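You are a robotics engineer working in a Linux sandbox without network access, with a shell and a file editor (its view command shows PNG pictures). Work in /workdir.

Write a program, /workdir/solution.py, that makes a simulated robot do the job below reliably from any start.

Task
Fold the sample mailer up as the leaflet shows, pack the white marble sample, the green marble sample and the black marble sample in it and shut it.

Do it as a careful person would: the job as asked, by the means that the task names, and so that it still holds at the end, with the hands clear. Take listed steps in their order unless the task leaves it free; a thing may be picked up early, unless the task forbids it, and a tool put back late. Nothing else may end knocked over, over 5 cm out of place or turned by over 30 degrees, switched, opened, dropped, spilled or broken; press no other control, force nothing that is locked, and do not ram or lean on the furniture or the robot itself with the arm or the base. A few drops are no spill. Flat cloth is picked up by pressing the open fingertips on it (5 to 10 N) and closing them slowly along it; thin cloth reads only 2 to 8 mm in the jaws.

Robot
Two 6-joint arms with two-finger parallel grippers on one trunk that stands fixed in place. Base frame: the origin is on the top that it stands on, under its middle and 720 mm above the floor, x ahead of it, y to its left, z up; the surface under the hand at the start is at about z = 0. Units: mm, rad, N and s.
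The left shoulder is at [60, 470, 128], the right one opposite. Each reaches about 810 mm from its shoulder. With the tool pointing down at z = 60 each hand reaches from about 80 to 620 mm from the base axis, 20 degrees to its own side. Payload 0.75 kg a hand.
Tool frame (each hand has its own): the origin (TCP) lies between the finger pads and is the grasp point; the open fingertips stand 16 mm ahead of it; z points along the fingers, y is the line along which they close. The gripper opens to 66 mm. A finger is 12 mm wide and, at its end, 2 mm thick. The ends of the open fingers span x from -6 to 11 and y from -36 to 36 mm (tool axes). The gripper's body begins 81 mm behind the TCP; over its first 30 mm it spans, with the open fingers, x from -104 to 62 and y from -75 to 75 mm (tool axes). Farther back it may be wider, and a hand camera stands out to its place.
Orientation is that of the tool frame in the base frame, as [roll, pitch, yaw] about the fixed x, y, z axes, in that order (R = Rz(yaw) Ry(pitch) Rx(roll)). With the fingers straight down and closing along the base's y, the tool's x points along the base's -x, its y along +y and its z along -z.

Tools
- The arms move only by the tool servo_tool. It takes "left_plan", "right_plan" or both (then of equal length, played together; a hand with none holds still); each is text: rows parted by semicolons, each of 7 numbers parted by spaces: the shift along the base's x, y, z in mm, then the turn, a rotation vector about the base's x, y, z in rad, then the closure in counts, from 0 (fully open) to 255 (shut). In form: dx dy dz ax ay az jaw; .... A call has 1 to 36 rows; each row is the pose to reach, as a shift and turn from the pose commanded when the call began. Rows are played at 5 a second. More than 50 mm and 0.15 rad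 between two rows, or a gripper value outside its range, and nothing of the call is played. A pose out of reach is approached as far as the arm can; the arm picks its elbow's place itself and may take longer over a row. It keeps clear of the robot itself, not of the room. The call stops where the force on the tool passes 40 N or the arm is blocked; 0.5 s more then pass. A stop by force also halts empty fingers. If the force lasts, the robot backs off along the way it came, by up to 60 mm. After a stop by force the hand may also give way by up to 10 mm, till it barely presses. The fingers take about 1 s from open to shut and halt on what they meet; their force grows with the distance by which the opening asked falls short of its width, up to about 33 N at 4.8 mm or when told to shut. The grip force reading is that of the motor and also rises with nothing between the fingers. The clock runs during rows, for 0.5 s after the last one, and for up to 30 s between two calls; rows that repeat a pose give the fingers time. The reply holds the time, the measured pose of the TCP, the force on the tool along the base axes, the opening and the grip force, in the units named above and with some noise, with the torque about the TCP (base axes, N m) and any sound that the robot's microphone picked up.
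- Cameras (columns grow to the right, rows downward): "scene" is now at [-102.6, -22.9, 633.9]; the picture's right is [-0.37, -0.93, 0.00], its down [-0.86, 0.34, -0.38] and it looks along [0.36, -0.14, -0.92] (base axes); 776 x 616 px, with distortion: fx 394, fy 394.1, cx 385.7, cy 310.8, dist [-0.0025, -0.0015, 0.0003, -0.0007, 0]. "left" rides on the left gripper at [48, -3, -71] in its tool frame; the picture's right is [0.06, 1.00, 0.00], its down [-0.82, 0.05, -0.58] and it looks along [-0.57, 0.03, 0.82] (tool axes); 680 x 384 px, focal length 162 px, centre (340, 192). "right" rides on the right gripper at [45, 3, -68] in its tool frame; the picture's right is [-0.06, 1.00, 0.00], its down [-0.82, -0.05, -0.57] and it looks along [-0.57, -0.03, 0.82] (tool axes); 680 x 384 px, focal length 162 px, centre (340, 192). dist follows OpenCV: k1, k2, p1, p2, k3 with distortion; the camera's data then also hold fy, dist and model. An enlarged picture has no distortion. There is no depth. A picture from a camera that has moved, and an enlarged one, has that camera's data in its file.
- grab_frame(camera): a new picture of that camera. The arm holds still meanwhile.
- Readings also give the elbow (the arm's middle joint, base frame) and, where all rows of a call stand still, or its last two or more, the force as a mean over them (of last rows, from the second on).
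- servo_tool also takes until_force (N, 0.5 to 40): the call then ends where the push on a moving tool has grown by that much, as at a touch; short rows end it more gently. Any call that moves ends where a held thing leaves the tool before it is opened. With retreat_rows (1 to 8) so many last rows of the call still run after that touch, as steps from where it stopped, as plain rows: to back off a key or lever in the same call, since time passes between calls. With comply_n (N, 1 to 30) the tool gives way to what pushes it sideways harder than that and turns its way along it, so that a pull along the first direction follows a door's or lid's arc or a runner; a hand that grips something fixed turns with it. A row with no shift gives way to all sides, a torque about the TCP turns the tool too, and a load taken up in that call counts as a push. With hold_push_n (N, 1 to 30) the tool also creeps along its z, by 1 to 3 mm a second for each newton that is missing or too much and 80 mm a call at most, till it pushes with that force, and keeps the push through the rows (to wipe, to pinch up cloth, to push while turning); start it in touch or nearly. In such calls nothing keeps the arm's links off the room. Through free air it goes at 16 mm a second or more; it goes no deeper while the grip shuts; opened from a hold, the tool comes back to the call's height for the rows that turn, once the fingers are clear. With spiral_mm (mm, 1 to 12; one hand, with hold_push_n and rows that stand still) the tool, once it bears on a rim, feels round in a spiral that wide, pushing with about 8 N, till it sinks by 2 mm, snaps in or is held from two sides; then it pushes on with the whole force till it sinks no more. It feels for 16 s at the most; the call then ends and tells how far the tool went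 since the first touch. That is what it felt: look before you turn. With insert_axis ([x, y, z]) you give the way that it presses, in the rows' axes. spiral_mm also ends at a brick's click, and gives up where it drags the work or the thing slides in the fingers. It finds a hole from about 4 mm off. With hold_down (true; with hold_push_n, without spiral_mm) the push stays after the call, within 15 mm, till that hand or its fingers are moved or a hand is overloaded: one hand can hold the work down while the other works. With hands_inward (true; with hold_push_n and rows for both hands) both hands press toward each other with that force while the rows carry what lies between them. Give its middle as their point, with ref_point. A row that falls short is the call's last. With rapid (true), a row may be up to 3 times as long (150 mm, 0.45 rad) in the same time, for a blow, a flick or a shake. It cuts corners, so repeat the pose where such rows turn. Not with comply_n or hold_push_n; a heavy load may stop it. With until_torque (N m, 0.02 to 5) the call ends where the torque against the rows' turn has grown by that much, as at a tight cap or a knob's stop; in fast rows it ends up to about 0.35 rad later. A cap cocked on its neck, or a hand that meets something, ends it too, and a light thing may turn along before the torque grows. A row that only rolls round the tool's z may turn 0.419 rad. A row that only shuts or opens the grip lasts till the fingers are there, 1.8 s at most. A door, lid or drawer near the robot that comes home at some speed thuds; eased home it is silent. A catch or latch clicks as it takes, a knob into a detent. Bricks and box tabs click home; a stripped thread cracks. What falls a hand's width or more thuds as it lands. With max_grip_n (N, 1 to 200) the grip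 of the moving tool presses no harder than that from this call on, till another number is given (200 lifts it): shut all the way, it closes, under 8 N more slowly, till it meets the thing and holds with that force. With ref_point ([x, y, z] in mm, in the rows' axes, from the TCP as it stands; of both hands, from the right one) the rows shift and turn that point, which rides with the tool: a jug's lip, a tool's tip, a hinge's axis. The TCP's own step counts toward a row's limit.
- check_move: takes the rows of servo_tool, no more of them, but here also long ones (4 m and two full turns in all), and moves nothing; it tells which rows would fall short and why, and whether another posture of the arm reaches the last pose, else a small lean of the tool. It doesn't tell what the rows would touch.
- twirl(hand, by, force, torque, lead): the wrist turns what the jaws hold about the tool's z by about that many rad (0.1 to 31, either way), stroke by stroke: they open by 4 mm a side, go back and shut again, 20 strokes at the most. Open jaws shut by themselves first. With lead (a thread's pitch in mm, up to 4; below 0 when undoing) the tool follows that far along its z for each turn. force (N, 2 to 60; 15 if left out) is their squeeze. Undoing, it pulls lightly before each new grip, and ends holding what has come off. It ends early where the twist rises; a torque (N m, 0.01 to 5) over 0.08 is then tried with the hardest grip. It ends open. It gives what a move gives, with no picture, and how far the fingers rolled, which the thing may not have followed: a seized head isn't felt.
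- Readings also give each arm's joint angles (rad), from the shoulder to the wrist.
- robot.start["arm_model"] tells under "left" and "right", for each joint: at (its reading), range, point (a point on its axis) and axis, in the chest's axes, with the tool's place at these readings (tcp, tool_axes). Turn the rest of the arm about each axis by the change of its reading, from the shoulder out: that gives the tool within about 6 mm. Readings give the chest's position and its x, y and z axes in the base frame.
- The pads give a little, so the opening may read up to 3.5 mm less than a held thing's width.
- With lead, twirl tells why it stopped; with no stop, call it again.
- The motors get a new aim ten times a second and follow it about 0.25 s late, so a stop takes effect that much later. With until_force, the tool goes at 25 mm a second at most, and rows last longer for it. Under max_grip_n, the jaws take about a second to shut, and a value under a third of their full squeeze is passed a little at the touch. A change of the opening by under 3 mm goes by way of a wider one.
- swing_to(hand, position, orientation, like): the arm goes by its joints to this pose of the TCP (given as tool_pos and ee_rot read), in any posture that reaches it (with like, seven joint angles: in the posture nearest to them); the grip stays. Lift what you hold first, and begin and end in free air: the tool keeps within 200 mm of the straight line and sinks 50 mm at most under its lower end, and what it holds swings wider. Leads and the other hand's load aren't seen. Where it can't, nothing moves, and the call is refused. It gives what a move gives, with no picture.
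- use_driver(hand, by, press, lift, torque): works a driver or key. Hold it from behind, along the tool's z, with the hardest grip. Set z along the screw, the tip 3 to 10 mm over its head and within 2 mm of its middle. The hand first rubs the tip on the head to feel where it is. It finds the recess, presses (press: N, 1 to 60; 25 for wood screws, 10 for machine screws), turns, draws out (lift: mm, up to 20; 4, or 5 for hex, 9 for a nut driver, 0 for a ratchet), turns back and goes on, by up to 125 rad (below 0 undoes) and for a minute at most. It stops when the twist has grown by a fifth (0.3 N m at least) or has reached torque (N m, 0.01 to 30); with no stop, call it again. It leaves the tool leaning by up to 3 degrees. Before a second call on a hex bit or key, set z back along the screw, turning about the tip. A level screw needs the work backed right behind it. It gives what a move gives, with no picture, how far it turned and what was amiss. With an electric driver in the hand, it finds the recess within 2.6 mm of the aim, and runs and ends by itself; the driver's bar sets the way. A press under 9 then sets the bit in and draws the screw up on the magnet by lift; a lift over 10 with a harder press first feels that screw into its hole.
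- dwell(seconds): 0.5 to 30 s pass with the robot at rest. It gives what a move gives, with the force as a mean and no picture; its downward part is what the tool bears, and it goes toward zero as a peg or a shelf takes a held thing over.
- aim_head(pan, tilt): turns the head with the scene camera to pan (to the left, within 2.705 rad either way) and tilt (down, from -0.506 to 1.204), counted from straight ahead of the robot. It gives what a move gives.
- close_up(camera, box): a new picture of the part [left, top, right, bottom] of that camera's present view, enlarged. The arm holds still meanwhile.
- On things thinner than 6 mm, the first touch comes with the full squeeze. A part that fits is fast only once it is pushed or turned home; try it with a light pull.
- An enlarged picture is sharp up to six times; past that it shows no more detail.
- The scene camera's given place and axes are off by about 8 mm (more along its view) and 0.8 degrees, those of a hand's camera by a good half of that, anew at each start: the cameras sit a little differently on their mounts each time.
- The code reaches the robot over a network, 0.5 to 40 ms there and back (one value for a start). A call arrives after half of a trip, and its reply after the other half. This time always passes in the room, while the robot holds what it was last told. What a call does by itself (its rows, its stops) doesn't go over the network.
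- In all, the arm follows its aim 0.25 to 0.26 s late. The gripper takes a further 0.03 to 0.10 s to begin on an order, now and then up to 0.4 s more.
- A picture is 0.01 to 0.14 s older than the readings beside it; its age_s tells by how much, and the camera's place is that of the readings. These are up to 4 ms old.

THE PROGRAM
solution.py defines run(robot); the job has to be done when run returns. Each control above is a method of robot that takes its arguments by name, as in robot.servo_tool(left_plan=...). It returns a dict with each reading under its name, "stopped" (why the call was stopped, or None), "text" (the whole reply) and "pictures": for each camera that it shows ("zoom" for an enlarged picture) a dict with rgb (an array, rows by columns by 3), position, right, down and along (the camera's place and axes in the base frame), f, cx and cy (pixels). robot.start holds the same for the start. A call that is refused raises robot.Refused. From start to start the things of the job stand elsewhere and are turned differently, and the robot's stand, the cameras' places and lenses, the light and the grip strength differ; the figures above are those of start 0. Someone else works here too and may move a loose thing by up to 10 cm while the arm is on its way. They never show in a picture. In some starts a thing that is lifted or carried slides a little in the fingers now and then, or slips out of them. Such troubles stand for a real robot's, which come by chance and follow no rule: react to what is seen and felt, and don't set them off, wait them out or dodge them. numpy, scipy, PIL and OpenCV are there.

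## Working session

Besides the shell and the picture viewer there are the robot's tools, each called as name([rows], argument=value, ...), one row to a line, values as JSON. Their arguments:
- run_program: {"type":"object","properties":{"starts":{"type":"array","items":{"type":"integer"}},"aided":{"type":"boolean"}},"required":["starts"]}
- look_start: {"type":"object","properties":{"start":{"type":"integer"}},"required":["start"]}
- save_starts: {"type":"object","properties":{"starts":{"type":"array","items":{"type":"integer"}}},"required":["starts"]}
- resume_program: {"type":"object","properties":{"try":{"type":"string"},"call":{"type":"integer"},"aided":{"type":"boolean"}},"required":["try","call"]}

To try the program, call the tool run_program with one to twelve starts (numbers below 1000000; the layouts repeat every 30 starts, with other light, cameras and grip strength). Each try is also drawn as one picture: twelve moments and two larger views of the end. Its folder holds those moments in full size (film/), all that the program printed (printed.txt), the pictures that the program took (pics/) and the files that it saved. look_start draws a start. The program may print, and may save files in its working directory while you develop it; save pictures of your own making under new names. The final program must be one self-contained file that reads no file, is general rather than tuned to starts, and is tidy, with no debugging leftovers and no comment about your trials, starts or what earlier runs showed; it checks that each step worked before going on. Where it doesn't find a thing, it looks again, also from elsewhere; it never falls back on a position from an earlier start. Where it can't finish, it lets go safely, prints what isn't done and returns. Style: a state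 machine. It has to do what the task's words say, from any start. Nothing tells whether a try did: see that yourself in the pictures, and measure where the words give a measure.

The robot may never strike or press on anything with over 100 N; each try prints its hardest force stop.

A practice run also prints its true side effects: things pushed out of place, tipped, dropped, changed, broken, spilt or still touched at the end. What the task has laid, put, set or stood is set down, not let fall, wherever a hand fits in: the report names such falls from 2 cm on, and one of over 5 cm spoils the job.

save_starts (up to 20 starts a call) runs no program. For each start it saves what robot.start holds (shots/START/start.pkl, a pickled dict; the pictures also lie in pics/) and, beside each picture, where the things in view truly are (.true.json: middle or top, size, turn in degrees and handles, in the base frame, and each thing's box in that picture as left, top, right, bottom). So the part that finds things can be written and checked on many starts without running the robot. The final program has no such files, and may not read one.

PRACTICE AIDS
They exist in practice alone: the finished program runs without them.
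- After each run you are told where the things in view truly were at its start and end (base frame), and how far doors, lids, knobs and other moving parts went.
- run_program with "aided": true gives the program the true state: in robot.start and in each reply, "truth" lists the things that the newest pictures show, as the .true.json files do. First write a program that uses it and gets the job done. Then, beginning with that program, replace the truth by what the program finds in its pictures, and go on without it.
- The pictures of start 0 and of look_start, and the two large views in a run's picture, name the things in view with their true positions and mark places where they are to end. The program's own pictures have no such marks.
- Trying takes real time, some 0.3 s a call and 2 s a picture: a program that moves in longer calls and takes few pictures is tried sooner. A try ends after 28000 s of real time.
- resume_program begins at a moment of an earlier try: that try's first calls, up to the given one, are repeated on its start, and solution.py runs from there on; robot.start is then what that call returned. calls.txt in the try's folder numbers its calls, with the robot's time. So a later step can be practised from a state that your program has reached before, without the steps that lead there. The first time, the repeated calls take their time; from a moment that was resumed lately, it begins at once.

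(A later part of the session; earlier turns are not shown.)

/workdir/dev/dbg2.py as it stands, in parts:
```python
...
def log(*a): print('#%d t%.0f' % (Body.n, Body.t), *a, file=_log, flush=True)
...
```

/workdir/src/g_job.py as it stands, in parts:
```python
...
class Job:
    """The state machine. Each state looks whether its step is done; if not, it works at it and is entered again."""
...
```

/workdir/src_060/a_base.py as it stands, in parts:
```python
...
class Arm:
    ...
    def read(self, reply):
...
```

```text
start 99: the program ran to its end; ended at 1101 s after 641 calls; force stops 0; side effects: none; picture: runs/063_start99/film.png
truly, at the start (base frame, mm): sample mailer middle [185.0, -263.0, 2.0], turned -123.0 degrees; marble sample middle [194.0, 81.0, 8.0], turned 9.0 degrees; sample mailer inside top [189.0, -265.0, 3.0], turned -123.0 degrees; marble sample middle [247.0, -27.0, 8.0], turned 71.0 degrees; marble sample middle [332.0, 52.0, 8.0], turned 104.0 degrees; sample mailer left inner wall middle [285.0, -111.0, 2.0], turned to 0.0 degrees (shut 90.0, open 0.0); sample mailer left wall top middle [267.0, -137.0, 2.0], turned to 0.0 degrees (shut 90.0, open 0.0); sample mailer tuck flap middle [394.0, -400.0, 2.0], turned to -0.0 degrees (shut 90.0, open 0.0); sample mailer lid middle [327.0, -356.0, 2.0], turned to -0.0 degrees (shut 90.0, open 0.0); sample mailer right lid wing middle [274.0, -438.0, 2.0], turned to 0.0 degrees (shut 90.0, open 0.0); sample mailer left outer wall middle [250.0, -164.0, 2.0], turned to -0.0 degrees (shut 90.0, open 0.0); sample mailer left front ear middle [175.0, -125.0, 2.0], turned to -0.0 degrees (shut 90.0, open 0.0); sample mailer back wall middle [257.0, -310.0, 2.0], turned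 to 0.0 degrees (shut 90.0, open 0.0); sample mailer right back ear middle [195.0, -401.0, 2.0], turned to 0.0 degrees (shut 90.0, open 0.0); sample mailer left lid wing middle [382.0, -274.0, 2.0], turned to 0.0 degrees (shut 90.0, open 0.0); sample mailer left back ear middle [316.0, -217.0, 2.0], turned to 0.0 degrees (shut 90.0, open 0.0)
truly, at the end (base frame, mm): sample mailer middle [215.0, -24.0, 2.0], turned -86.0 degrees; sample mailer inside top [219.0, -23.0, 3.0], turned -86.0 degrees; barrel lid middle [295.0, 315.0, 13.0], turned -90.0 degrees; tumbler barrel middle [415.0, 425.0, 50.0], turned -90.0 degrees; bearing block middle [240.0, 585.0, 14.0], turned -93.0 degrees; thumb nut middle [395.0, 315.0, 8.0], turned 90.0 degrees; bearing block middle [240.0, 645.0, 14.0], turned -80.0 degrees; bearing block middle [240.0, 705.0, 14.0], turned -98.0 degrees; sample mailer right wall top middle [220.0, -109.0, 60.0], turned to 81.3 degrees (shut 90.0, open 0.0); sample mailer left wall top middle [209.0, 61.0, 60.0], turned to 81.5 degrees (shut 90.0, open 0.0); tumbler frame middle [365.0, 663.0, 48.0], turned -90.0 degrees; sample mailer left outer wall middle [209.0, 65.0, 31.0], turned to 89.6 degrees (shut 90.0, open 0.0); sample mailer right outer wall middle [220.0, -112.0, 31.0], turned to 89.6 degrees (shut 90.0, open 0.0); sample mailer right inner wall middle [220.0, -105.0, 32.0], turned to 97.9 degrees (shut 90.0, open 0.0); sample mailer left inner wall middle [209.0, 58.0, 32.0], turned to 97.7 degrees (shut 90.0, open 0.0); sample mailer right front ear middle [187.0, -111.0, 30.0], turned to 89.5 degrees (shut 90.0, open 0.0)
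truly, parts that move: sample mailer left inner wall turns from 90 (shut) to 0 (open) degrees: 0 at the start, 0 to 109.3 on the way, 97.7 at the end; sample mailer left wall top turns from 90 (shut) to 0 (open) degrees: 0 at the start, -0.2 to 92.4 on the way, 81.5 at the end; sample mailer tuck flap turns from 90 (shut) to 0 (open) degrees: -0 at the start, -6.1 to 105.8 on the way, 84.7 at the end; sample mailer lid turns from 90 (shut) to 0 (open) degrees: -0 at the start, -0.3 to 94.4 on the way, 94.4 at the end; sample mailer right lid wing turns from 90 (shut) to 0 (open) degrees: 0 at the start, -3 to 168.7 on the way, 99.8 at the end; sample mailer left outer wall turns from 90 (shut) to 0 (open) degrees: -0 at the start, -0.1 to 90 on the way, 89.6 at the end; sample mailer left front ear turns from 90 (shut) to 0 (open) degrees: -0 at the start, -40.7 to 136.4 on the way, 89.5 at the end; sample mailer back wall turns from 90 (shut) to 0 (open) degrees: 0 at the start, 0 to 146.1 on the way, 88 at the end
The mailer is folded, packed and shut.

start 100: the program ran to its end; ended at 1139 s after 682 calls; force stops 0; side effects: none; picture: runs/063_start100/film.png
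truly, at the start (base frame, mm): sample mailer middle [133.0, -282.0, 2.0], turned -85.0 degrees; marble sample middle [186.0, -36.0, 8.0], turned -23.0 degrees; sample mailer inside top [137.0, -281.0, 3.0], turned -85.0 degrees; marble sample middle [299.0, 44.0, 8.0], turned 48.0 degrees; marble sample middle [145.0, 108.0, 8.0], turned -71.0 degrees; tumbler barrel middle [415.0, 425.0, 50.0], turned -90.0 degrees; sample mailer right lid wing middle [310.0, -366.0, 2.0], turned to 0.0 degrees (shut 90.0, open 0.0); sample mailer right back ear middle [226.0, -384.0, 2.0], turned to 0.0 degrees (shut 90.0, open 0.0); leaflet middle [561.0, -265.0, 133.0], turned -79.0 degrees; sample mailer lid middle [302.0, -268.0, 2.0], turned to -0.0 degrees (shut 90.0, open 0.0); thumb nut middle [395.0, 315.0, 8.0], turned 90.0 degrees; sample mailer tuck flap middle [381.0, -261.0, 2.0], turned to -0.0 degrees (shut 90.0, open 0.0); barrel lid middle [295.0, 315.0, 13.0], turned -90.0 degrees; bearing block middle [240.0, 585.0, 14.0], turned -93.0 degrees; sample mailer back wall middle [218.0, -275.0, 2.0], turned to -0.0 degrees (shut 90.0, open 0.0); tumbler frame middle [365.0, 663.0, 48.0], turned -90.0 degrees
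truly, at the end (base frame, mm): sample mailer middle [212.0, -10.0, 2.0], turned -86.0 degrees; sample mailer inside top [216.0, -9.0, 3.0], turned -86.0 degrees; barrel lid middle [295.0, 315.0, 13.0], turned -90.0 degrees; tumbler barrel middle [415.0, 425.0, 50.0], turned -90.0 degrees; thumb nut middle [395.0, 315.0, 8.0], turned 90.0 degrees; bearing block middle [240.0, 585.0, 14.0], turned -93.0 degrees; bearing block middle [240.0, 645.0, 14.0], turned -80.0 degrees; leaflet middle [561.0, -265.0, 133.0], turned -79.0 degrees; sample mailer left wall top middle [206.0, 75.0, 60.0], turned to 79.7 degrees (shut 90.0, open 0.0); bearing block middle [240.0, 705.0, 14.0], turned -98.0 degrees; sample mailer left outer wall middle [206.0, 79.0, 31.0], turned to 89.6 degrees (shut 90.0, open 0.0); tumbler frame middle [365.0, 663.0, 48.0], turned -90.0 degrees; sample mailer left inner wall middle [207.0, 71.0, 32.0], turned to 99.4 degrees (shut 90.0, open 0.0); sample mailer left front ear middle [174.0, 73.0, 30.0], turned to 89.5 degrees (shut 90.0, open 0.0); sample mailer left lid wing middle [210.0, 64.0, 36.0], turned to 98.3 degrees (shut 90.0, open 0.0); sample mailer right wall top middle [218.0, -95.0, 60.0], turned to 82.4 degrees (shut 90.0, open 0.0)
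truly, parts that move: sample mailer right lid wing turns from 90 (shut) to 0 (open) degrees: 0 at the start, -2.5 to 170.9 on the way, 99.9 at the end; sample mailer right back ear turns from 90 (shut) to 0 (open) degrees: 0 at the start, -23.9 to 130.8 on the way, 89.5 at the end; sample mailer lid turns from 90 (shut) to 0 (open) degrees: -0 at the start, -0.7 to 94.2 on the way, 94.1 at the end; sample mailer tuck flap turns from 90 (shut) to 0 (open) degrees: -0 at the start, -3.8 to 113.5 on the way, 85 at the end; sample mailer back wall turns from 90 (shut) to 0 (open) degrees: -0 at the start, -0 to 146.7 on the way, 88.3 at the end; sample mailer right wall top turns from 90 (shut) to 0 (open) degrees: 0 at the start, -0.3 to 97.8 on the way, 82.4 at the end; sample mailer right inner wall turns from 90 (shut) to 0 (open) degrees: 0 at the start, 0 to 109.8 on the way, 96.8 at the end; sample mailer right outer wall turns from 90 (shut) to 0 (open) degrees: -0 at the start, -0.2 to 90.4 on the way, 89.5 at the end
The mailer is folded, packed and shut.

start 101: the program ran to its end; ended at 1390 s after 792 calls; force stops 0; side effects: none; picture: runs/063_start101/film.png
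truly, at the start (base frame, mm): sample mailer middle [98.0, -298.0, 2.0], turned -86.0 degrees; marble sample middle [264.0, -32.0, 8.0], turned 88.0 degrees; sample mailer inside top [102.0, -298.0, 3.0], turned -86.0 degrees; marble sample middle [328.0, 62.0, 8.0], turned -142.0 degrees; marble sample middle [353.0, -52.0, 8.0], turned 77.0 degrees; tumbler barrel middle [415.0, 425.0, 50.0], turned -90.0 degrees; thumb nut middle [395.0, 315.0, 8.0], turned 90.0 degrees; barrel lid middle [295.0, 315.0, 13.0], turned -90.0 degrees; tumbler frame middle [365.0, 663.0, 48.0], turned -90.0 degrees; leaflet middle [628.0, 640.0, 133.0], turned -90.0 degrees; sample mailer right lid wing middle [275.0, -385.0, 2.0], turned to 0.0 degrees (shut 90.0, open 0.0); leaflet middle [498.0, -245.0, 133.0], turned -89.0 degrees; sample mailer right back ear middle [190.0, -402.0, 2.0], turned to 0.0 degrees (shut 90.0, open 0.0); sample mailer tuck flap middle [348.0, -281.0, 2.0], turned to -0.0 degrees (shut 90.0, open 0.0); sample mailer lid middle [268.0, -287.0, 2.0], turned to -0.0 degrees (shut 90.0, open 0.0); sample mailer back wall middle [184.0, -292.0, 2.0], turned to -0.0 degrees (shut 90.0, open 0.0)
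truly, at the end (base frame, mm): sample mailer middle [282.0, -141.0, 2.0], turned -81.0 degrees; marble sample middle [255.0, -85.0, 11.0], turned -174.0 degrees; sample mailer inside top [286.0, -140.0, 3.0], turned -81.0 degrees; barrel lid middle [295.0, 315.0, 13.0], turned -90.0 degrees; tumbler barrel middle [415.0, 425.0, 50.0], turned -90.0 degrees; sample mailer right wall top middle [295.0, -225.0, 60.0], turned to 81.5 degrees (shut 90.0, open 0.0); bearing block middle [240.0, 585.0, 14.0], turned -93.0 degrees; thumb nut middle [395.0, 315.0, 8.0], turned 90.0 degrees; sample mailer right outer wall middle [296.0, -228.0, 31.0], turned to 89.6 degrees (shut 90.0, open 0.0); sample mailer right lid wing middle [294.0, -212.0, 45.0], turned to 101.3 degrees (shut 90.0, open 0.0); sample mailer right front ear middle [265.0, -229.0, 29.0], turned to 89.5 degrees (shut 90.0, open 0.0); sample mailer right inner wall middle [295.0, -221.0, 32.0], turned to 97.7 degrees (shut 90.0, open 0.0); sample mailer right back ear middle [327.0, -220.0, 30.0], turned to 89.5 degrees (shut 90.0, open 0.0); bearing block middle [240.0, 645.0, 14.0], turned -80.0 degrees; leaflet middle [503.0, -246.0, 133.0], turned -89.0 degrees; sample mailer lid middle [286.0, -140.0, 65.0], turned to 85.9 degrees (shut 90.0, open 0.0)
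truly, parts that move: sample mailer right lid wing turns from 90 (shut) to 0 (open) degrees: 0 at the start, -4.1 to 169.9 on the way, 101.3 at the end; sample mailer right back ear turns from 90 (shut) to 0 (open) degrees: 0 at the start, -21.9 to 126.8 on the way, 89.5 at the end; sample mailer tuck flap turns from 90 (shut) to 0 (open) degrees: -0 at the start, -8.2 to 115.9 on the way, 93.2 at the end; sample mailer lid turns from 90 (shut) to 0 (open) degrees: -0 at the start, -2.1 to 89.6 on the way, 85.9 at the end; sample mailer back wall turns from 90 (shut) to 0 (open) degrees: -0 at the start, -0.1 to 145.9 on the way, 88.2 at the end; sample mailer right outer wall turns from 90 (shut) to 0 (open) degrees: -0 at the start, -0.2 to 90.3 on the way, 89.6 at the end; sample mailer left lid wing turns from 90 (shut) to 0 (open) degrees: 0 at the start, -3.6 to 169.1 on the way, 112 at the end; sample mailer left back ear turns from 90 (shut) to 0 (open) degrees: 0 at the start, -21.9 to 129.3 on the way, 89.4 at the end
Not done: shutting the lid (a wing has caught on its side wall).

start 102: the program ran to its end; ended at 1136 s after 653 calls; force stops 0; side effects: none; picture: runs/063_start102/film.png
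truly, at the start (base frame, mm): sample mailer middle [76.0, -232.0, 2.0], turned -107.0 degrees; marble sample middle [140.0, 18.0, 8.0], turned -151.0 degrees; sample mailer inside top [79.0, -234.0, 3.0], turned -107.0 degrees; marble sample middle [283.0, 76.0, 8.0], turned 126.0 degrees; marble sample middle [452.0, 37.0, 8.0], turned 167.0 degrees; tumbler barrel middle [415.0, 425.0, 50.0], turned -90.0 degrees; thumb nut middle [395.0, 315.0, 8.0], turned 90.0 degrees; barrel lid middle [295.0, 315.0, 13.0], turned -90.0 degrees; bearing block middle [240.0, 585.0, 14.0], turned -93.0 degrees; tumbler frame middle [365.0, 663.0, 48.0], turned -90.0 degrees; bearing block middle [240.0, 645.0, 14.0], turned -80.0 degrees; leaflet middle [628.0, 640.0, 133.0], turned -90.0 degrees; sample mailer tuck flap middle [314.0, -306.0, 2.0], turned to -0.0 degrees (shut 90.0, open 0.0); leaflet middle [520.0, -270.0, 133.0], turned -86.0 degrees; sample mailer lid middle [238.0, -282.0, 2.0], turned to -0.0 degrees (shut 90.0, open 0.0); sample mailer right lid wing middle [210.0, -376.0, 2.0], turned to 0.0 degrees (shut 90.0, open 0.0)
truly, at the end (base frame, mm): sample mailer middle [206.0, 1.0, 2.0], turned -88.0 degrees; sample mailer inside top [210.0, 1.0, 3.0], turned -88.0 degrees; barrel lid middle [295.0, 315.0, 13.0], turned -90.0 degrees; tumbler barrel middle [415.0, 425.0, 50.0], turned -90.0 degrees; bearing block middle [240.0, 585.0, 14.0], turned -93.0 degrees; thumb nut middle [395.0, 315.0, 8.0], turned 90.0 degrees; bearing block middle [240.0, 645.0, 14.0], turned -80.0 degrees; leaflet middle [520.0, -270.0, 133.0], turned -86.0 degrees; sample mailer left wall top middle [203.0, 86.0, 60.0], turned to 80.6 degrees (shut 90.0, open 0.0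); sample mailer left outer wall middle [203.0, 89.0, 31.0], turned to 89.6 degrees (shut 90.0, open 0.0); bearing block middle [240.0, 705.0, 14.0], turned -98.0 degrees; sample mailer left inner wall middle [203.0, 82.0, 32.0], turned to 98.6 degrees (shut 90.0, open 0.0); tumbler frame middle [365.0, 663.0, 48.0], turned -90.0 degrees; sample mailer left front ear middle [171.0, 85.0, 30.0], turned to 89.5 degrees (shut 90.0, open 0.0); sample mailer left lid wing middle [206.0, 74.0, 36.0], turned to 101.1 degrees (shut 90.0, open 0.0); sample mailer right wall top middle [209.0, -84.0, 60.0], turned to 82.2 degrees (shut 90.0, open 0.0)
truly, parts that move: sample mailer tuck flap turns from 90 (shut) to 0 (open) degrees: -0 at the start, -6.1 to 114.1 on the way, 85.5 at the end; sample mailer lid turns from 90 (shut) to 0 (open) degrees: -0 at the start, -0.3 to 93.8 on the way, 93.7 at the end; sample mailer right lid wing turns from 90 (shut) to 0 (open) degrees: 0 at the start, -2.2 to 167.6 on the way, 98.2 at the end; sample mailer left lid wing turns from 90 (shut) to 0 (open) degrees: 0 at the start, -3.6 to 170.2 on the way, 101.1 at the end; sample mailer back wall turns from 90 (shut) to 0 (open) degrees: -0 at the start, -0 to 146.7 on the way, 88.7 at the end; sample mailer right back ear turns from 90 (shut) to 0 (open) degrees: 0 at the start, -23.8 to 130.4 on the way, 89.5 at the end; sample mailer left inner wall turns from 90 (shut) to 0 (open) degrees: 0 at the start, 0 to 110.2 on the way, 98.6 at the end; sample mailer left wall top turns from 90 (shut) to 0 (open) degrees: 0 at the start, -0.4 to 92.4 on the way, 80.6 at the end
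The mailer is folded, packed and shut.

start 107: the program ran to its end; ended at 1256 s after 735 calls; force stops 1, the hardest at 40 N; side effects: none; picture: runs/063_start107/film.png
truly, at the start (base frame, mm): sample mailer middle [61.0, -285.0, 2.0], turned -73.0 degrees; marble sample middle [266.0, -11.0, 8.0], turned -158.0 degrees; sample mailer inside top [65.0, -284.0, 3.0], turned -73.0 degrees; marble sample middle [419.0, 94.0, 8.0], turned -171.0 degrees; marble sample middle [157.0, 151.0, 8.0], turned 11.0 degrees; tumbler barrel middle [415.0, 425.0, 50.0], turned -90.0 degrees; thumb nut middle [395.0, 315.0, 8.0], turned 90.0 degrees; barrel lid middle [295.0, 315.0, 13.0], turned -90.0 degrees; bearing block middle [240.0, 585.0, 14.0], turned -93.0 degrees; sample mailer right lid wing middle [253.0, -328.0, 2.0], turned to 0.0 degrees (shut 90.0, open 0.0); tumbler frame middle [365.0, 663.0, 48.0], turned -90.0 degrees; sample mailer right back ear middle [175.0, -364.0, 2.0], turned to 0.0 degrees (shut 90.0, open 0.0); leaflet middle [628.0, 640.0, 133.0], turned -90.0 degrees; leaflet middle [521.0, -255.0, 133.0], turned -69.0 degrees; bearing block middle [240.0, 645.0, 14.0], turned -80.0 degrees; sample mailer right inner wall middle [116.0, -458.0, 2.0], turned to 0.0 degrees (shut 90.0, open 0.0)
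truly, at the end (base frame, mm): sample mailer middle [197.0, 4.0, 2.0], turned -87.0 degrees; sample mailer inside top [201.0, 4.0, 3.0], turned -87.0 degrees; barrel lid middle [295.0, 315.0, 13.0], turned -90.0 degrees; tumbler barrel middle [415.0, 425.0, 50.0], turned -90.0 degrees; bearing block middle [240.0, 585.0, 14.0], turned -93.0 degrees; thumb nut middle [395.0, 315.0, 8.0], turned 90.0 degrees; bearing block middle [240.0, 645.0, 14.0], turned -80.0 degrees; leaflet middle [523.0, -254.0, 133.0], turned -69.0 degrees; sample mailer left wall top middle [192.0, 89.0, 60.0], turned to 80.1 degrees (shut 90.0, open 0.0); sample mailer left outer wall middle [192.0, 92.0, 31.0], turned to 89.6 degrees (shut 90.0, open 0.0); bearing block middle [240.0, 705.0, 14.0], turned -98.0 degrees; sample mailer left inner wall middle [193.0, 85.0, 32.0], turned to 99.1 degrees (shut 90.0, open 0.0); sample mailer left lid wing middle [193.0, 72.0, 44.0], turned to 114.5 degrees (shut 90.0, open 0.0); tumbler frame middle [365.0, 663.0, 48.0], turned -90.0 degrees; sample mailer right wall top middle [202.0, -81.0, 60.0], turned to 82.1 degrees (shut 90.0, open 0.0); sample mailer right outer wall middle [202.0, -84.0, 31.0], turned to 89.6 degrees (shut 90.0, open 0.0)
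truly, parts that move: sample mailer right lid wing turns from 90 (shut) to 0 (open) degrees: 0 at the start, -2.4 to 168.7 on the way, 98.5 at the end; sample mailer right back ear turns from 90 (shut) to 0 (open) degrees: 0 at the start, -24.5 to 129.9 on the way, 89.5 at the end; sample mailer right inner wall turns from 90 (shut) to 0 (open) degrees: 0 at the start, 0 to 109.4 on the way, 97.1 at the end; sample mailer right outer wall turns from 90 (shut) to 0 (open) degrees: -0 at the start, -0.1 to 90.5 on the way, 89.6 at the end; sample mailer lid turns from 90 (shut) to 0 (open) degrees: -0 at the start, -0.2 to 86.6 on the way, 86.4 at the end; sample mailer tuck flap turns from 90 (shut) to 0 (open) degrees: -0 at the start, -7.1 to 104.6 on the way, 93 at the end; sample mailer back wall turns from 90 (shut) to 0 (open) degrees: -0 at the start, -0.1 to 146.9 on the way, 89.7 at the end; sample mailer right wall top turns from 90 (shut) to 0 (open) degrees: 0 at the start, -0.3 to 98.3 on the way, 82.1 at the end
The mailer is folded, packed and shut.

start 119: the program ran to its end; ended at 1178 s after 700 calls; force stops 0; side effects: none; picture: runs/063_start119/film.png
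truly, at the start (base frame, mm): sample mailer middle [56.0, -273.0, 2.0], turned -98.0 degrees; marble sample middle [264.0, -23.0, 8.0], turned -92.0 degrees; sample mailer inside top [59.0, -274.0, 3.0], turned -98.0 degrees; marble sample middle [400.0, -10.0, 8.0], turned -176.0 degrees; marble sample middle [221.0, 112.0, 8.0], turned -149.0 degrees; tumbler barrel middle [415.0, 425.0, 50.0], turned -90.0 degrees; sample mailer tuck flap middle [303.0, -308.0, 2.0], turned to -0.0 degrees (shut 90.0, open 0.0); leaflet middle [510.0, -277.0, 133.0], turned -85.0 degrees; sample mailer right lid wing middle [211.0, -394.0, 2.0], turned to 0.0 degrees (shut 90.0, open 0.0); thumb nut middle [395.0, 315.0, 8.0], turned 90.0 degrees; sample mailer lid middle [223.0, -297.0, 2.0], turned to -0.0 degrees (shut 90.0, open 0.0); barrel lid middle [295.0, 315.0, 13.0], turned -90.0 degrees; bearing block middle [240.0, 585.0, 14.0], turned -93.0 degrees; tumbler frame middle [365.0, 663.0, 48.0], turned -90.0 degrees; sample mailer left lid wing middle [238.0, -200.0, 2.0], turned to 0.0 degrees (shut 90.0, open 0.0); sample mailer right back ear middle [124.0, -394.0, 2.0], turned to 0.0 degrees (shut 90.0, open 0.0)
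truly, at the end (base frame, mm): sample mailer middle [199.0, 0.0, 2.0], turned -86.0 degrees; sample mailer inside top [203.0, 0.0, 3.0], turned -86.0 degrees; barrel lid middle [295.0, 315.0, 13.0], turned -90.0 degrees; tumbler barrel middle [415.0, 425.0, 50.0], turned -90.0 degrees; bearing block middle [240.0, 585.0, 14.0], turned -93.0 degrees; thumb nut middle [395.0, 315.0, 8.0], turned 90.0 degrees; leaflet middle [510.0, -277.0, 133.0], turned -85.0 degrees; bearing block middle [240.0, 645.0, 14.0], turned -80.0 degrees; sample mailer left wall top middle [194.0, 85.0, 60.0], turned to 80.2 degrees (shut 90.0, open 0.0); bearing block middle [240.0, 705.0, 14.0], turned -98.0 degrees; sample mailer left outer wall middle [193.0, 88.0, 31.0], turned to 89.6 degrees (shut 90.0, open 0.0); tumbler frame middle [365.0, 663.0, 48.0], turned -90.0 degrees; sample mailer left inner wall middle [194.0, 81.0, 32.0], turned to 99.0 degrees (shut 90.0, open 0.0); sample mailer left front ear middle [162.0, 83.0, 30.0], turned to 89.5 degrees (shut 90.0, open 0.0); sample mailer left lid wing middle [198.0, 73.0, 36.0], turned to 100.1 degrees (shut 90.0, open 0.0); sample mailer right wall top middle [205.0, -85.0, 60.0], turned to 80.5 degrees (shut 90.0, open 0.0)
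truly, parts that move: sample mailer tuck flap turns from 90 (shut) to 0 (open) degrees: -0 at the start, -7.2 to 112.4 on the way, 84.9 at the end; sample mailer right lid wing turns from 90 (shut) to 0 (open) degrees: 0 at the start, -3.4 to 167.3 on the way, 100.2 at the end; sample mailer lid turns from 90 (shut) to 0 (open) degrees: -0 at the start, -0.1 to 94.3 on the way, 94.2 at the end; sample mailer left lid wing turns from 90 (shut) to 0 (open) degrees: 0 at the start, -6.5 to 168.6 on the way, 100.1 at the end; sample mailer right back ear turns from 90 (shut) to 0 (open) degrees: 0 at the start, -13.8 to 132.6 on the way, 89.5 at the end; sample mailer back wall turns from 90 (shut) to 0 (open) degrees: -0 at the start, -0 to 142.8 on the way, 88.2 at the end; sample mailer left inner wall turns from 90 (shut) to 0 (open) degrees: 0 at the start, 0 to 110.6 on the way, 99 at the end; sample mailer left wall top turns from 90 (shut) to 0 (open) degrees: 0 at the start, -0.3 to 90.6 on the way, 80.2 at the end
The mailer is folded, packed and shut.
```

```bash
cd /workdir; cat > dev/S <<'E'
#!/usr/bin/env python3
# summary of a batch: ./S 063
import sys,glob,re
for d in sorted(glob.glob('/workdir/runs/%s*'%sys.argv[1]),key=lambda p:int(p.split('start')[-1])):
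    L=open(d+'/log.txt').read().split('\n'); A={}
    for l in L:
        if ' true ' in l or ' wait ' in l: A.update(re.findall(r'(\w+)=(-?\d+)',l))
    S=[l for l in L if l.count('np.float64')>=2]
    uv=sorted([(int(float(a)),int(float(b))) for a,b in re.findall(r'np.float64\(([-\d.]+)\), np.float64\(([-\d.]+)\)',S[-1])],key=lambda p:p[1]) if S else ''
    lk=[l for l in L if ' look ' in l][-1]
    print(d.split('start')[-1],' '.join('%s=%s'%(k,A.get(k)) for k in('l','bw','tf','llw','rlw')),uv,'| seen',lk.split('bare')[1].split(' ',2)[2],'| F',sum('FAILED' in l for l in L),'M',sum('MOVED' in l for l in L))
E
chmod +x dev/S; dev/S 063; dev/S 060; grep -h FAILED runs/063*/log.txt | cut -c1-150
```

```text
93 l=84 bw=90 tf=95 llw=110 rlw=99 [(0, -48), (-2, 1), (1, 44)] | seen l=85 t=84 | F 3 M 0
94 l=85 bw=91 tf=94 llw=113 rlw=100 [(2, -46), (1, 3), (6, 40)] | seen l=89 t=91 | F 6 M 0
95 l=94 bw=89 tf=86 llw=101 rlw=97 [(6, -50), (6, 0), (7, 44)] | seen l=88 t=87 | F 1 M 0
96 l=91 bw=91 tf=88 llw=98 rlw=99 [(4, -48), (3, 1), (6, 50)] | seen l=91 t=88 | F 2 M 0
97 l=94 bw=89 tf=86 llw=101 rlw=100 [(6, -47), (3, 2), (1, 49)] | seen l=89 t=84 | F 3 M 0
98 l=85 bw=90 tf=94 llw=112 rlw=100 [(0, -47), (2, 0), (1, 42)] | seen l=87 t=90 | F 2 M 0
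99 l=94 bw=88 tf=85 llw=95 rlw=100 [(2, -47), (2, 0), (3, 50)] | seen l=89 t=97 | F 0 M 0
100 l=94 bw=88 tf=85 llw=98 rlw=100 [(1, -48), (2, 0), (3, 49)] | seen l=91 t=80 | F 1 M 0
101 l=88 bw=85 tf=91 llw=112 rlw=101 [(-19, -11), (-18, 24), (-18, 60)] | seen l=81 t=69 | F 2 M 2
102 l=94 bw=89 tf=86 llw=101 rlw=98 [(0, -50), (-2, 0), (0, 46)] | seen l=90 t=89 | F 1 M 0
107 l=86 bw=90 tf=93 llw=114 rlw=99 [(4, -47), (2, 3), (5, 39)] | seen l=91 t=89 | F 2 M 1
119 l=94 bw=88 tf=85 llw=100 rlw=100 [(-2, -48), (0, 0), (0, 48)] | seen l=88 t=81 | F 1 M 0
90 l=95 bw=88 tf=84 llw=95 rlw=95 [(2, -45), (3, 2), (3, 53)] | seen l=94 t=78 | F 2 M 0
91 l=95 bw=88 tf=84 llw=96 rlw=94 [(3, -47), (3, 5), (4, 49)] | seen l=97 t=79 | F 1 M 0
92 l=94 bw=89 tf=85 llw=94 rlw=89 [(6, -50), (3, 0), (4, 48)] | seen l=96 t=92 | F 3 M 2
93 l=None bw=None tf=None llw=1 rlw=None [(90, 250), (44, 289), (-3, 328)] | seen f=16 | F 3 M 0
94 l=2 bw=86 tf=3 llw=None rlw=None [(-213, 243), (-97, 253), (-163, 255)] | seen b=85 | F 16 M 1
95 l=None bw=None tf=None llw=None rlw=None [(36, 263), (-304, 556), (-256, 567)] | seen  | F 16 M 0
108 l=94 bw=88 tf=85 llw=95 rlw=94 [(8, -48), (6, 0), (4, 50)] | seen l=98 t=89 | F 3 M 0
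109 l=91 bw=87 tf=88 llw=-29 rlw=97 [(20, -9), (20, 27), (19, 62)] | seen l=92 t=77 | F 3 M 2
114 l=94 bw=89 tf=86 llw=94 rlw=93 [(5, -49), (2, -1), (5, 47)] | seen l=93 t=81 | F 2 M 0
115 l=21 bw=85 tf=59 llw=79 rlw=98 [(19, -12), (20, 26), (19, 62)] | seen l=31 t=63 lw=53 rw=63 | F 4 M 1
116 l=94 bw=88 tf=85 llw=96 rlw=92 [(4, -49), (3, -1), (3, 49)] | seen l=95 t=92 | F 3 M 0
118 l=94 bw=88 tf=85 llw=95 rlw=93 [(1, -46), (0, 2), (1, 52)] | seen l=96 t=79 | F 1 M 0
#13 t15 FAILED pick:1311<park:1362<clear_table:1399 the cameras do not agree on the black sample
#13 t20 FAILED pick:1311<park:1362<clear_table:1399 the cameras do not agree on the green sample
#742 t1263 FAILED check_wings:1850<close_lid:1833<lid:1789 a wing has caught on its side wall
#42 t57 FAILED pick:1311<park:1362<clear_table:1399 the cameras do not agree on the black sample
#15 t23 FAILED pick:1311<park:1362<clear_table:1399 the cameras do not agree on the black sample
#214 t319 FAILED front_wall:1451 a hand was stopped: stopped in row 11 (left hand): the force on the tool passed its limit at 40 N (the readings are f
#13 t20 FAILED pick:1311<park:1362<clear_table:1399 the cameras do not agree on the black sample
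#68 t91 FAILED pick:1311<park:1362<clear_table:1399 the cameras do not agree on the green sample
#228 t328 FAILED front_wall:1451 a hand was stopped: stopped in row 7 (left hand): the force on the tool passed its limit at 40 N (the readings are fr
#658 t1046 FAILED check_hold:1327<set_down:1331<pack:1720 the sample slipped out of the fingers
#15 t23 FAILED pick:1311<park:1362<clear_table:1399 the cameras do not agree on the black sample
#42 t69 FAILED pick:1311<park:1362<clear_table:1399 the cameras do not agree on the green sample
#56 t91 FAILED check_hold:1327<set_down:1333<park:1369<clear_table:1399 the sample slipped out of the fingers
#104 t161 FAILED check_hold:1327<set_down:1333<park:1369<clear_table:1399 the sample slipped out of the fingers
#545 t874 FAILED raise_side:1655<side_walls:1584 a hand was stopped: stopped in row 4 (left hand): the force on the tool passed its limit at 42 N (the
#566 t907 FAILED raise_side:1653<side_walls:1584 a hand was stopped: stopped in row 1 (left hand): the force on the tool passed its limit at 49 N (the
#25 t27 FAILED pick:1311<park:1362<clear_table:1399 the cameras do not agree on the black sample
#13 t19 FAILED pick:1311<park:1362<clear_table:1399 the cameras do not agree on the green sample
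#127 t164 FAILED slide:1287<fetch_blank:1411 a hand was stopped: stopped in row 3 (right hand): the force on the tool passed its limit at 40 N (the re
#13 t19 FAILED pick:1311<park:1362<clear_table:1399 the cameras do not agree on the green sample
#65 t96 FAILED pick:1311<park:1362<clear_table:1399 the cameras do not agree on the white sample
#586 t954 FAILED look_closely:1300<pick:1313<pack:1716 the black sample is not where it was seen
#36 t47 FAILED pick:1311<park:1362<clear_table:1399 the cameras do not agree on the white sample
#68 t102 FAILED pick:1311<park:1362<clear_table:1399 the cameras do not agree on the green sample
```

```bash
cd /workdir; for r in 93 94 98 107 95 96 97 99; do echo -n "$r "; grep "close_lid" runs/063_start$r/trace.txt | grep "\-53.  -8.  62" | cut -d'|' -f2; done; grep -h -B1 -A1 "look.*lw=.*rw" runs/063*/log.txt | grep -A1 "bare [0-9]* lw" | cut -c1-200 | sed 's/ \(bw\|fw\|..e\|.[io]w\|.wt\)=[0-9]*//g' | grep -v "^--" | paste - - | sed 's/  */ /g'; grep -A40 "STATE lid" runs/063_start101/log.txt | cut -c1-170 | sed 's/ \(fw\|..e\|.[io]w\|.wt\)=[0-9]*//g' | tail -32
```

```text
93  r [-53.  -8.  62.] e[10.6 -0.8  8.9] F[ 2. -5. 18.] g66.2
 r [-53.  -8.  62.] e[10.8  0.2  9.3] F[ 1. -7. 20.] g66.0
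94  r [-53.  -8.  62.] e[12.8 -0.4  8.7] F[ 2. -7. 23.] g66.2
 r [-53.  -8.  62.] e[10.  -1.1  9.2] F[  3. -10.  23.] g66.1
98  r [-53.  -8.  62.] e[11.7 -2.   9.1] F[ 2. -8. 22.] g66.0
 r [-53.  -8.  62.] e[10.9 -1.5  9. ] F[ 1. -8. 23.] g66.2
107  r [-53.  -8.  62.] e[8.6 1.  9.8] F[ 1. -6. 21.] g66.1
 r [-53.  -8.  62.] e[13.2 -0.1  7.9] F[ 1. -8. 21.] g66.2
95  r [-53.  -8.  62.] e[ 4.1 -4.2 -2.9] F[ 2. -3.  9.] g65.8
96  r [-53.  -8.  62.] e[ 4.7 -1.7 -2.5] F[-1. -6. 16.] g65.7
97  r [-53.  -8.  62.] e[ 3.  -3.2 -2.4] F[ 2. -2. 13.] g65.8
99  r [-53.  -8.  62.] e[ 2.  -3.2 -2.5] F[ 1. -5. 14.] g65.5
#667 t1104 look (203.8 -7.3 4.2) bare 0 lw=91 rw=92	#667 t1104 true (208.0 -9.0 4.0) l=42 llw=99 rlw=100 tf=113
#691 t1140 look (257.5 -88.1 8.2) bare 155 lw=117 rw=62	#691 t1140 true (255.0 -107.0 43.0) l=10 llw=94 rlw=99 tf=50
#742 t1263 look (265.9 -113.8 0.5) bare 0 lw=109 rw=-30	#742 t1263 true (258.0 -106.0 6.0) l=45 llw=98 rlw=100 tf=63
#767 t1325 look (265.7 -133.1 6.5) bare 2 lw=96 rw=98	#767 t1325 true (268.0 -132.0 7.0) l=58 llw=100 rlw=102 tf=95
#638 t1100 look (193.4 2.1 1.7) bare 0 lw=95 rw=94	#638 t1100 true (198.0 1.0 1.0) l=48 llw=101 rlw=100 tf=114
#699 t1176 look (183.9 4.7 -0.1) bare 6 lw=87 rw=94	#699 t1176 true (182.0 6.0 0.0) l=50 llw=100 rlw=99 tf=105
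#685 t1142 look (194.8 0.5 3.4) bare 8 lw=92 rw=93	#685 t1142 true (197.0 0.0 3.0) l=47 llw=100 rlw=100 tf=110
#779 t1263 look (203.0 3.8 3.2) bare 0 lw=93 rw=93	#779 t1263 true (202.0 2.0 3.0) l=48 llw=101 rlw=99 tf=108
#796 t1291 look (193.5 1.7 -1.4) bare 6 lw=81 rw=92	#796 t1291 true (193.0 -2.0 -2.0) l=49 llw=101 rlw=100 tf=112
#683 t1141 look (212.3 3.3 -1.0) bare 3 lw=81 rw=93	#683 t1141 true (209.0 4.0 -1.0) l=50 llw=101 rlw=99 tf=107
#691 t1125 look (219.1 -0.6 3.3) bare 0 lw=94 rw=96	#691 t1125 true (220.0 0.0 3.0) l=42 llw=100 rlw=101 tf=114
#680 t1131 look (212.7 1.3 -0.5) bare 6 lw=80 rw=95	#680 t1131 true (212.0 -2.0 -1.0) l=50 llw=101 rlw=100 tf=110
#705 t1173 look (211.2 -4.9 2.9) bare 62 lw=93 rw=94	#705 t1173 true (202.0 -8.0 3.0) l=49 llw=102 rlw=100 tf=112
#629 t1067 look (213.4 -16.8 2.7) bare 30 lw=92 rw=93	#629 t1067 true (209.0 -19.0 2.0) l=50 llw=95 rlw=101 tf=106
#691 t1140   look (257.5 -88.1 8.2) bare 155 lw=117 rw=62
#691 t1140      true (255.0 -107.0 43.0) bw=88 l=10 llw=94 rlw=99 tf=50
#696 t1159    wait close_lid:1839<lid:1789 llw=106 tf=116 l=29 bw=83
#699 t1166 STATE lid cpu 55
#700 t1166   look (318.7 -174.8 5.5) bare 1003 l=11 t=22 lw=89 rw=120
#700 t1166      true (314.0 -179.0 28.0) rlw=99 tf=68
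#709 t1191 MOVED leaflet [ 500. -246.  133.] [ 503. -246.  133.]
#709 t1191 STATE lid cpu 56
#710 t1191   look (218.4 -25.0 -1.1) bare 0 l=1 t=33 lw=104 rw=100
#710 t1191      true (220.0 -26.0 -1.0) llw=95 rlw=99
#720 t1211 STATE lid cpu 57
#721 t1211   look (225.7 -3.6 -7.2) bare 0 l=2 t=37 lw=93 rw=99
#721 t1211      true (228.0 -4.0 -7.0) llw=92 rlw=99
#733 t1241 !! close_lid:1827<lid:1789 stopped in row 13 (right hand): the held thing left the tool; the commanded pose is now the measured one
#742 t1263   look (265.9 -113.8 0.5) bare 0 lw=109 rw=-30
#742 t1263      true (258.0 -106.0 6.0) bw=83 l=45 llw=98 rlw=100 tf=63
#742 t1263 FAILED check_wings:1850<close_lid:1833<lid:1789 a wing has caught on its side wall
#747 t1272 STATE lid cpu 58
#748 t1272   look (255.9 -112.0 6.2) bare 0 l=16 t=70 lw=66 rw=103
#748 t1272      true (258.0 -112.0 6.0) rlw=100 tf=66
#767 t1325   look (265.7 -133.1 6.5) bare 2 lw=96 rw=98
#767 t1325      true (268.0 -132.0 7.0) bw=84 l=58 llw=100 rlw=102 tf=95
#772 t1340    wait close_lid:1839<lid:1789 tf=86 l=90 rlw=101 llw=113
#775 t1348 STATE lid cpu 60
#776 t1348   look (270.3 -145.5 5.2) bare 3 l=93 t=76 lw=91 rw=101
#776 t1348      true (268.0 -144.0 5.0) rlw=101
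#781 t1356   look (269.9 -145.2 4.9) bare 0 l=81 t=69
#781 t1356      true (268.0 -144.0 5.0) bw=85 l=87 llw=102 tf=88
#789 t1382    wait close_lid:1839<lid:1785 tf=91 l=88 rlw=101 llw=112
#792 t1390 END cpu 62
#792 t1390      true (282.0 -141.0 9.0) rlw=101
#792 t1390 [('(255.0 -85.0 -174.0)', 11.0, 0, (np.float64(-18.0), np.float64(60.0))), ('(260.0 -120.0 -174.0)', 11.0, 0, (np.float64(-18.0), np.float64(24.0))), ('(265.0 
```

```bash
cd /workdir; awk '{n=substr($1,2)+0} n>=654 && n<=690' runs/063_start101/trace.txt | grep -v grab_frame | cut -c1-130 | sed 's/<lid:1789//; s/<lid:1785//'; awk '{n=substr($1,2)+0} n>=667 && n<=690' runs/063_start101/log.txt | cut -c1-170 | sed 's/ \(fw\|..e\|.[io]w\|.wt\)=[0-9]*//g'
```

```text
#654 t1052 grip_wing:1737<fold_wings:1795<lid:1788 | r [  76.6 -128.9  163.9] e[-1.9  0.9  0.6] F[-2. -2. -0.] g43.7
#655 t1052 grip_wing:1737<fold_wings:1795<lid:1788 | r [  76.6 -128.9  163.9] e[-0.9  0.5  0.8] F[-2. -2.  0.] g43.7
#656 t1053 grip_wing:1737<fold_wings:1795<lid:1788 | r [  76.6 -128.9  163.9] e[ 0.1 -0.7  0.7] F[-3. -2. -0.] g43.7
#657 t1054 grip_wing:1738<fold_wings:1795<lid:1788 | r [  69.2 -103.9  121.2] e[-2.   0.   1.4] F[ 0. -0.  2.] g43.7
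#658 t1057 grip_wing:1739<fold_wings:1795<lid:1788 | r [  60.9 -103.9  122. ] e[-2.  -1.2  1.7] F[1. 1. 0.] g2.1
#659 t1062 grip_wing:1737<fold_wings:1795<lid:1788 | l [ 62.8 128.9 165.3] e[ 2.7 -0.5  3.3] F[ 0. -0.  2.] g43.6
#660 t1063 grip_wing:1737<fold_wings:1795<lid:1788 | l [ 62.8 128.9 165.3] e[ 0.1  0.1 -0.6] F[ 0. -1.  1.] g43.6
#661 t1064 grip_wing:1738<fold_wings:1795<lid:1788 | l [ 61.  103.9 122. ] e[-0.4 -0.5  0.3] F[-0.  0.  2.] g43.6
#662 t1066 grip_wing:1739<fold_wings:1795<lid:1788 | l [ 61.  103.9 122. ] e[-1.1 -0.9 -1.3] F[0. 0. 4.] g1.9
#663 t1069 fold_wings:1799<lid:1788 | l [ 36.9  92.5 122. ] e[-1.   0.8 -1.5] F[-1.  6.  0.] g1.9 | r [ 36.9 -92.5 122. ] e[ 0.3 -
#664 t1075 fold_wings:1801<lid:1788 | r [ 36.9 -92.5 122. ] e[-0.3 -1.1  1. ] F[ 1.  2. -1.] g2.6
#665 t1080 fold_wings:1801<lid:1788 | l [ 36.9  92.5 122. ] e[-1.2 -0.  -1.3] F[-0. -2.  0.] g1.9
#666 t1081 free_wing:1744<fold_wings:1803<lid:1788 | r [ 36.9 -92.5 122. ] e[ 0.5 -0.6  1.9] F[-1. -2.  0.] g24.3
#667 t1082 free_wing:1745<fold_wings:1803<lid:1788 | r [  12.3 -109.7  174. ] e[-1.1  1.2  3.5] F[-0. -1. -2.] g24.3
#668 t1088 fold_wing_flat:1809<fold_wings:1804<lid:1788 | r [  50. -135.  118.] e[-1.   0.1  1. ] F[ 0. -0.  2.] g39.9
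#669 t1089 fold_wing_flat:1809<fold_wings:1804<lid:1788 | r [  50. -135.  118.] e[-0.7  0.2  0.6] F[ 1. -1.  2.] g39.9
#670 t1092 fold_wing_flat:1810<fold_wings:1804<lid:1788 | r [ 50. -42. 118.] e[-3.7  0.6  1.4] F[-2. -2.  0.] g40.3
#671 t1094 fold_wing_flat:1811<fold_wings:1804<lid:1788 | r [ 53. -42. 118.] e[-1.8  0.8  1.4] F[-0.  0.  0.] g18.4
#673 t1096 free_wing:1744<fold_wings:1803<lid:1788 | l [ 36.9  92.5 122. ] e[-1.2  0.7 -1.3] F[-0.  0. -2.] g23.7 | r [ 53. -42. 1
#673 t1096 free_wing:1744<fold_wings:1803<lid:1788 | l [ 36.9  92.5 122. ] e[-1.2  0.7 -1.3] F[-0.  0. -2.] g23.7
#674 t1097 free_wing:1745<fold_wings:1803<lid:1788 | l [ 12.3 109.7 174. ] e[ 0.1 -1.1 -0.9] F[ 0.  1. -1.] g23.7
#675 t1103 fold_wing_flat:1809<fold_wings:1804<lid:1788 | l [ 50. 135. 118.] e[-0.5  0.6  0.1] F[2. 0. 1.] g40.5
#676 t1106 fold_wing_flat:1810<fold_wings:1804<lid:1788 | l [ 50.  42. 118.] e[-0.2  1.8 -2.7] F[-2.  4.  1.] g40.5
#677 t1108 fold_wing_flat:1811<fold_wings:1804<lid:1788 | l [ 53.  42. 118.] e[-0.3  0.3 -1.6] F[-3.  2.  0.] g11.9
#678 t1110 free_lid:1815<fold_wings:1805<lid:1788 | r [ 48. -42. 118.] e[-2.3  1.4 -0.9] F[ 2.  2. -1.] g43.7
#679 t1112 free_lid:1816<fold_wings:1805<lid:1788 | r [  48. -135.  118.] e[-2.2  1.4 -0.5] F[3. 3. 1.] g44.9
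#681 t1120 close_lid:1827 | l [ 53.  42. 118.] e[-0.3 -0.3 -0.8] F[ 2. -3. -1.] g11.4 | r [ 55.7 -29.2 215. ] e[ 3.3 -0.4
#681 t1120 close_lid:1827 | r [ 55.7 -29.2 215. ] e[ 3.3 -0.4  4.4] F[-2. -3. -2.] g37.1
#682 t1121 close_lid:1827 | r [ 57.2  -8.  205.9] e[ 1.8 -1.   8.4] F[2. 4. 1.] g37.1
#683 t1122 close_lid:1827 | r [ 57.2  -8.  205.9] e[ 1.6 -0.6  0.1] F[2. 3. 0.] g37.1
#684 t1122 close_lid:1827 | r [ 57.2  -8.  205.9] e[ 0.6  0.2 -1.9] F[1. 3. 1.] g37.1
#685 t1123 close_lid:1827 | r [ 57.2  -8.  205.9] e[-0.4 -0.7  0.3] F[-0.  1. -2.] g37.1
#686 t1126 follow:1821<close_lid:1828 | r [ 41.5  -8.  164. ] e[ 6.5 -0.9  5.9] F[2. 3. 6.] g41.5
#687 t1128 free_lid:1815<close_lid:1830 | l [ 48.  42. 118.] e[-1.6  0.1 -2. ] F[ 1. -2. -2.] g43.8
#688 t1131 free_lid:1816<close_lid:1830 | l [ 48. 135. 118.] e[-1.8 -1.3 -1.2] F[ 1. -3. -1.] g43.8
#689 t1136 close_lid:1831 | l [ 29.4 391.1 200. ] e[-1.   0.3 -1. ] F[ 1. -1. -1.] g43.8
#690 t1140 follow:1821<close_lid:1832 | r [-18.2  -8.  105. ] e[-3.   2.8 -4.1] F[1. 0. 1.] g44.9
#672 t1095 !! free_wing:1744<fold_wings:1803<lid:1788 stopped in row 4 (right hand): the held thing left the tool; the commanded pose is now the measured one
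#680 t1116 !! close_lid:1827<lid:1789 stopped in row 13 (right hand): the held thing left the tool; the commanded pose is now the measured one
```

```bash
cd /workdir; grep -B3 -A3 "STATE lid" runs/063_start101/log.txt | head -8 | cut -c1-170; for r in 93 94 95 96 97 98 99 100 102 107 119; do echo -n "$r "; grep "fold_wing_flat:1811\|free_lid:1816" runs/063_start$r/trace.txt | head -4 | sed 's/.*| \([lr]\) .* e\[/\1 e[/' | tr '\n' ' '; echo; done; N=$(grep "STATE lid" runs/063_start101/log.txt | head -1 | sed 's/#\([0-9]*\).*/\1/'); cat > dev/r1.py <<E
RESUME=('063_start101',$N)
WATCH = {'fold_wing_flat': (('zoom','left', 'right'), 'llw rlw l bw'), 'free_lid': (('zoom','left', 'right'), 'llw rlw l bw'), 'wait': 1}
def close_lid(s,a): raise StopIteration
Job.close_lid=close_lid
E
./mk dbg2.py r1.py; echo $N
```

```text
#650 t1045 STATE tuck_flap cpu 52
#651 t1045   look (203.5 8.8 0.1) bare 27 l=-7 t=92 lw=-3 rw=-5
#651 t1045      true (205.0 8.0 1.0) lbe=90 low=90 lwt=81 rlw=1
#651 t1045 STATE lid cpu 53
#652 t1045   look (203.2 8.7 0.4) bare 19 l=-8 t=84 lw=-4 rw=-4
#652 t1045      true (205.0 8.0 1.0) lbe=90 low=90 lwt=81 rlw=1
#672 t1095 !! free_wing:1744<fold_wings:1803<lid:1788 stopped in row 4 (right hand): the held thing left the tool; the commanded pose is now the measured one
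--
93 r e[1.3 0.1 1. ] F[-2. -1. -0.] g10.0 l e[ 1.8 -0.5 -1.2] F[-2.  3.  1.] g11.9 r e[1.  1.5 0.6] F[ 1.  1. -0.] g44.5 l e[-1.9 -1.3  0.2] F[ 1. -2. -1.] g43.7 
94 r e[-2.5  0.2 -2.3] F[-2. -0. -1.] g12.1 l e[ 2.7  0.4 -0.6] F[-1.  1.  1.] g14.0 r e[1.  0.3 0.1] F[ 1.  1. -1.] g44.1 l e[-1.3 -0.3 -0.9] F[ 2. -2. -0.] g43.7 
95 r e[-0.3 -0.  -0.9] F[-3. -2. -0.] g12.0 l e[ 1.9 -0.5  0.7] F[-1.  3. -1.] g12.1 r e[-1.1  1.2 -0.4] F[ 2.  2. -1.] g44.3 l e[-0.2 -1.8  1.1] F[ 2. -2. -0.] g44.3 
96 r e[-0.4  3.4 -0.2] F[-3. -2. -1.] g11.8 l e[ 0.3  0.4 -0.5] F[-2.  2.  1.] g12.0 r e[0.7 3.3 2. ] F[ 3.  1. -1.] g44.2 l e[-0.5  2.2  1. ] F[ 2. -2. -0.] g44.6 
97 r e[-0.9  1.3 -0.2] F[-1. -1. -0.] g11.9 l e[ 1.3  0.2 -0.7] F[-2.  3.  0.] g11.9 r e[-1.7  1.5  0.7] F[ 1.  2. -0.] g43.2 l e[-0.8 -0.1 -0.4] F[ 2. -2. -1.] g44.7 
98 r e[-2.2 -0.5 -1. ] F[-3. -1. -1.] g12.2 l e[ 1.4 -1.3  1.1] F[-2.  2.  1.] g9.9 r e[-1.3 -0.8  0.5] F[ 2.  2. -0.] g44.2 l e[-0.3 -2.5  3. ] F[ 2. -2.  0.] g43.7 
99 r e[-0.7  0.5 -0.6] F[-2. -1.  1.] g12.1 l e[ 0.5  0.7 -1.5] F[-2.  3.  0.] g12.2 r e[-0.6  0.6 -0.3] F[ 1.  2. -1.] g44.3 l e[-0.4 -0.8  0.7] F[ 2. -2. -2.] g43.8 
100 r e[ 0.1  1.6 -0.2] F[-2. -2.  1.] g15.1 l e[ 0.2 -0.9  1.8] F[0. 4. 0.] g12.1 r e[-1.9  0.8  0.8] F[ 2.  1. -2.] g44.0 l e[-1.7 -1.9  1.5] F[ 2. -2. -1.] g44.7 
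102 r e[-0.3 -0.2 -0.8] F[-1. -2.  1.] g11.7 l e[ 1.3  0.9 -1. ] F[-2.  3. -1.] g12.0 r e[-1.2  0.   0.6] F[ 2.  2. -1.] g44.1 l e[-0.3  0.2 -0.5] F[ 1. -2. -1.] g44.1 
107 r e[-0.   0.1 -0.2] F[-2. -1.  1.] g11.9 l e[ 0.6  1.  -1.4] F[-2.  3.  0.] g12.2 r e[-1.8  1.1  0.7] F[ 2.  2. -1.] g44.3 l e[-1.5 -1.5 -0.3] F[ 2. -3. -0.] g43.5 
119 r e[ 1.8 -0.6  0.2] F[-1. -1. -1.] g12.3 l e[ 2.6  0.3 -1.2] F[-1.  2. -0.] g15.0 r e[ 0.8 -0.1  1.7] F[ 2.  1. -0.] g44.1 l e[ 0.  -0.1 -0.3] F[ 1. -2. -1.] g43.6 
651
```

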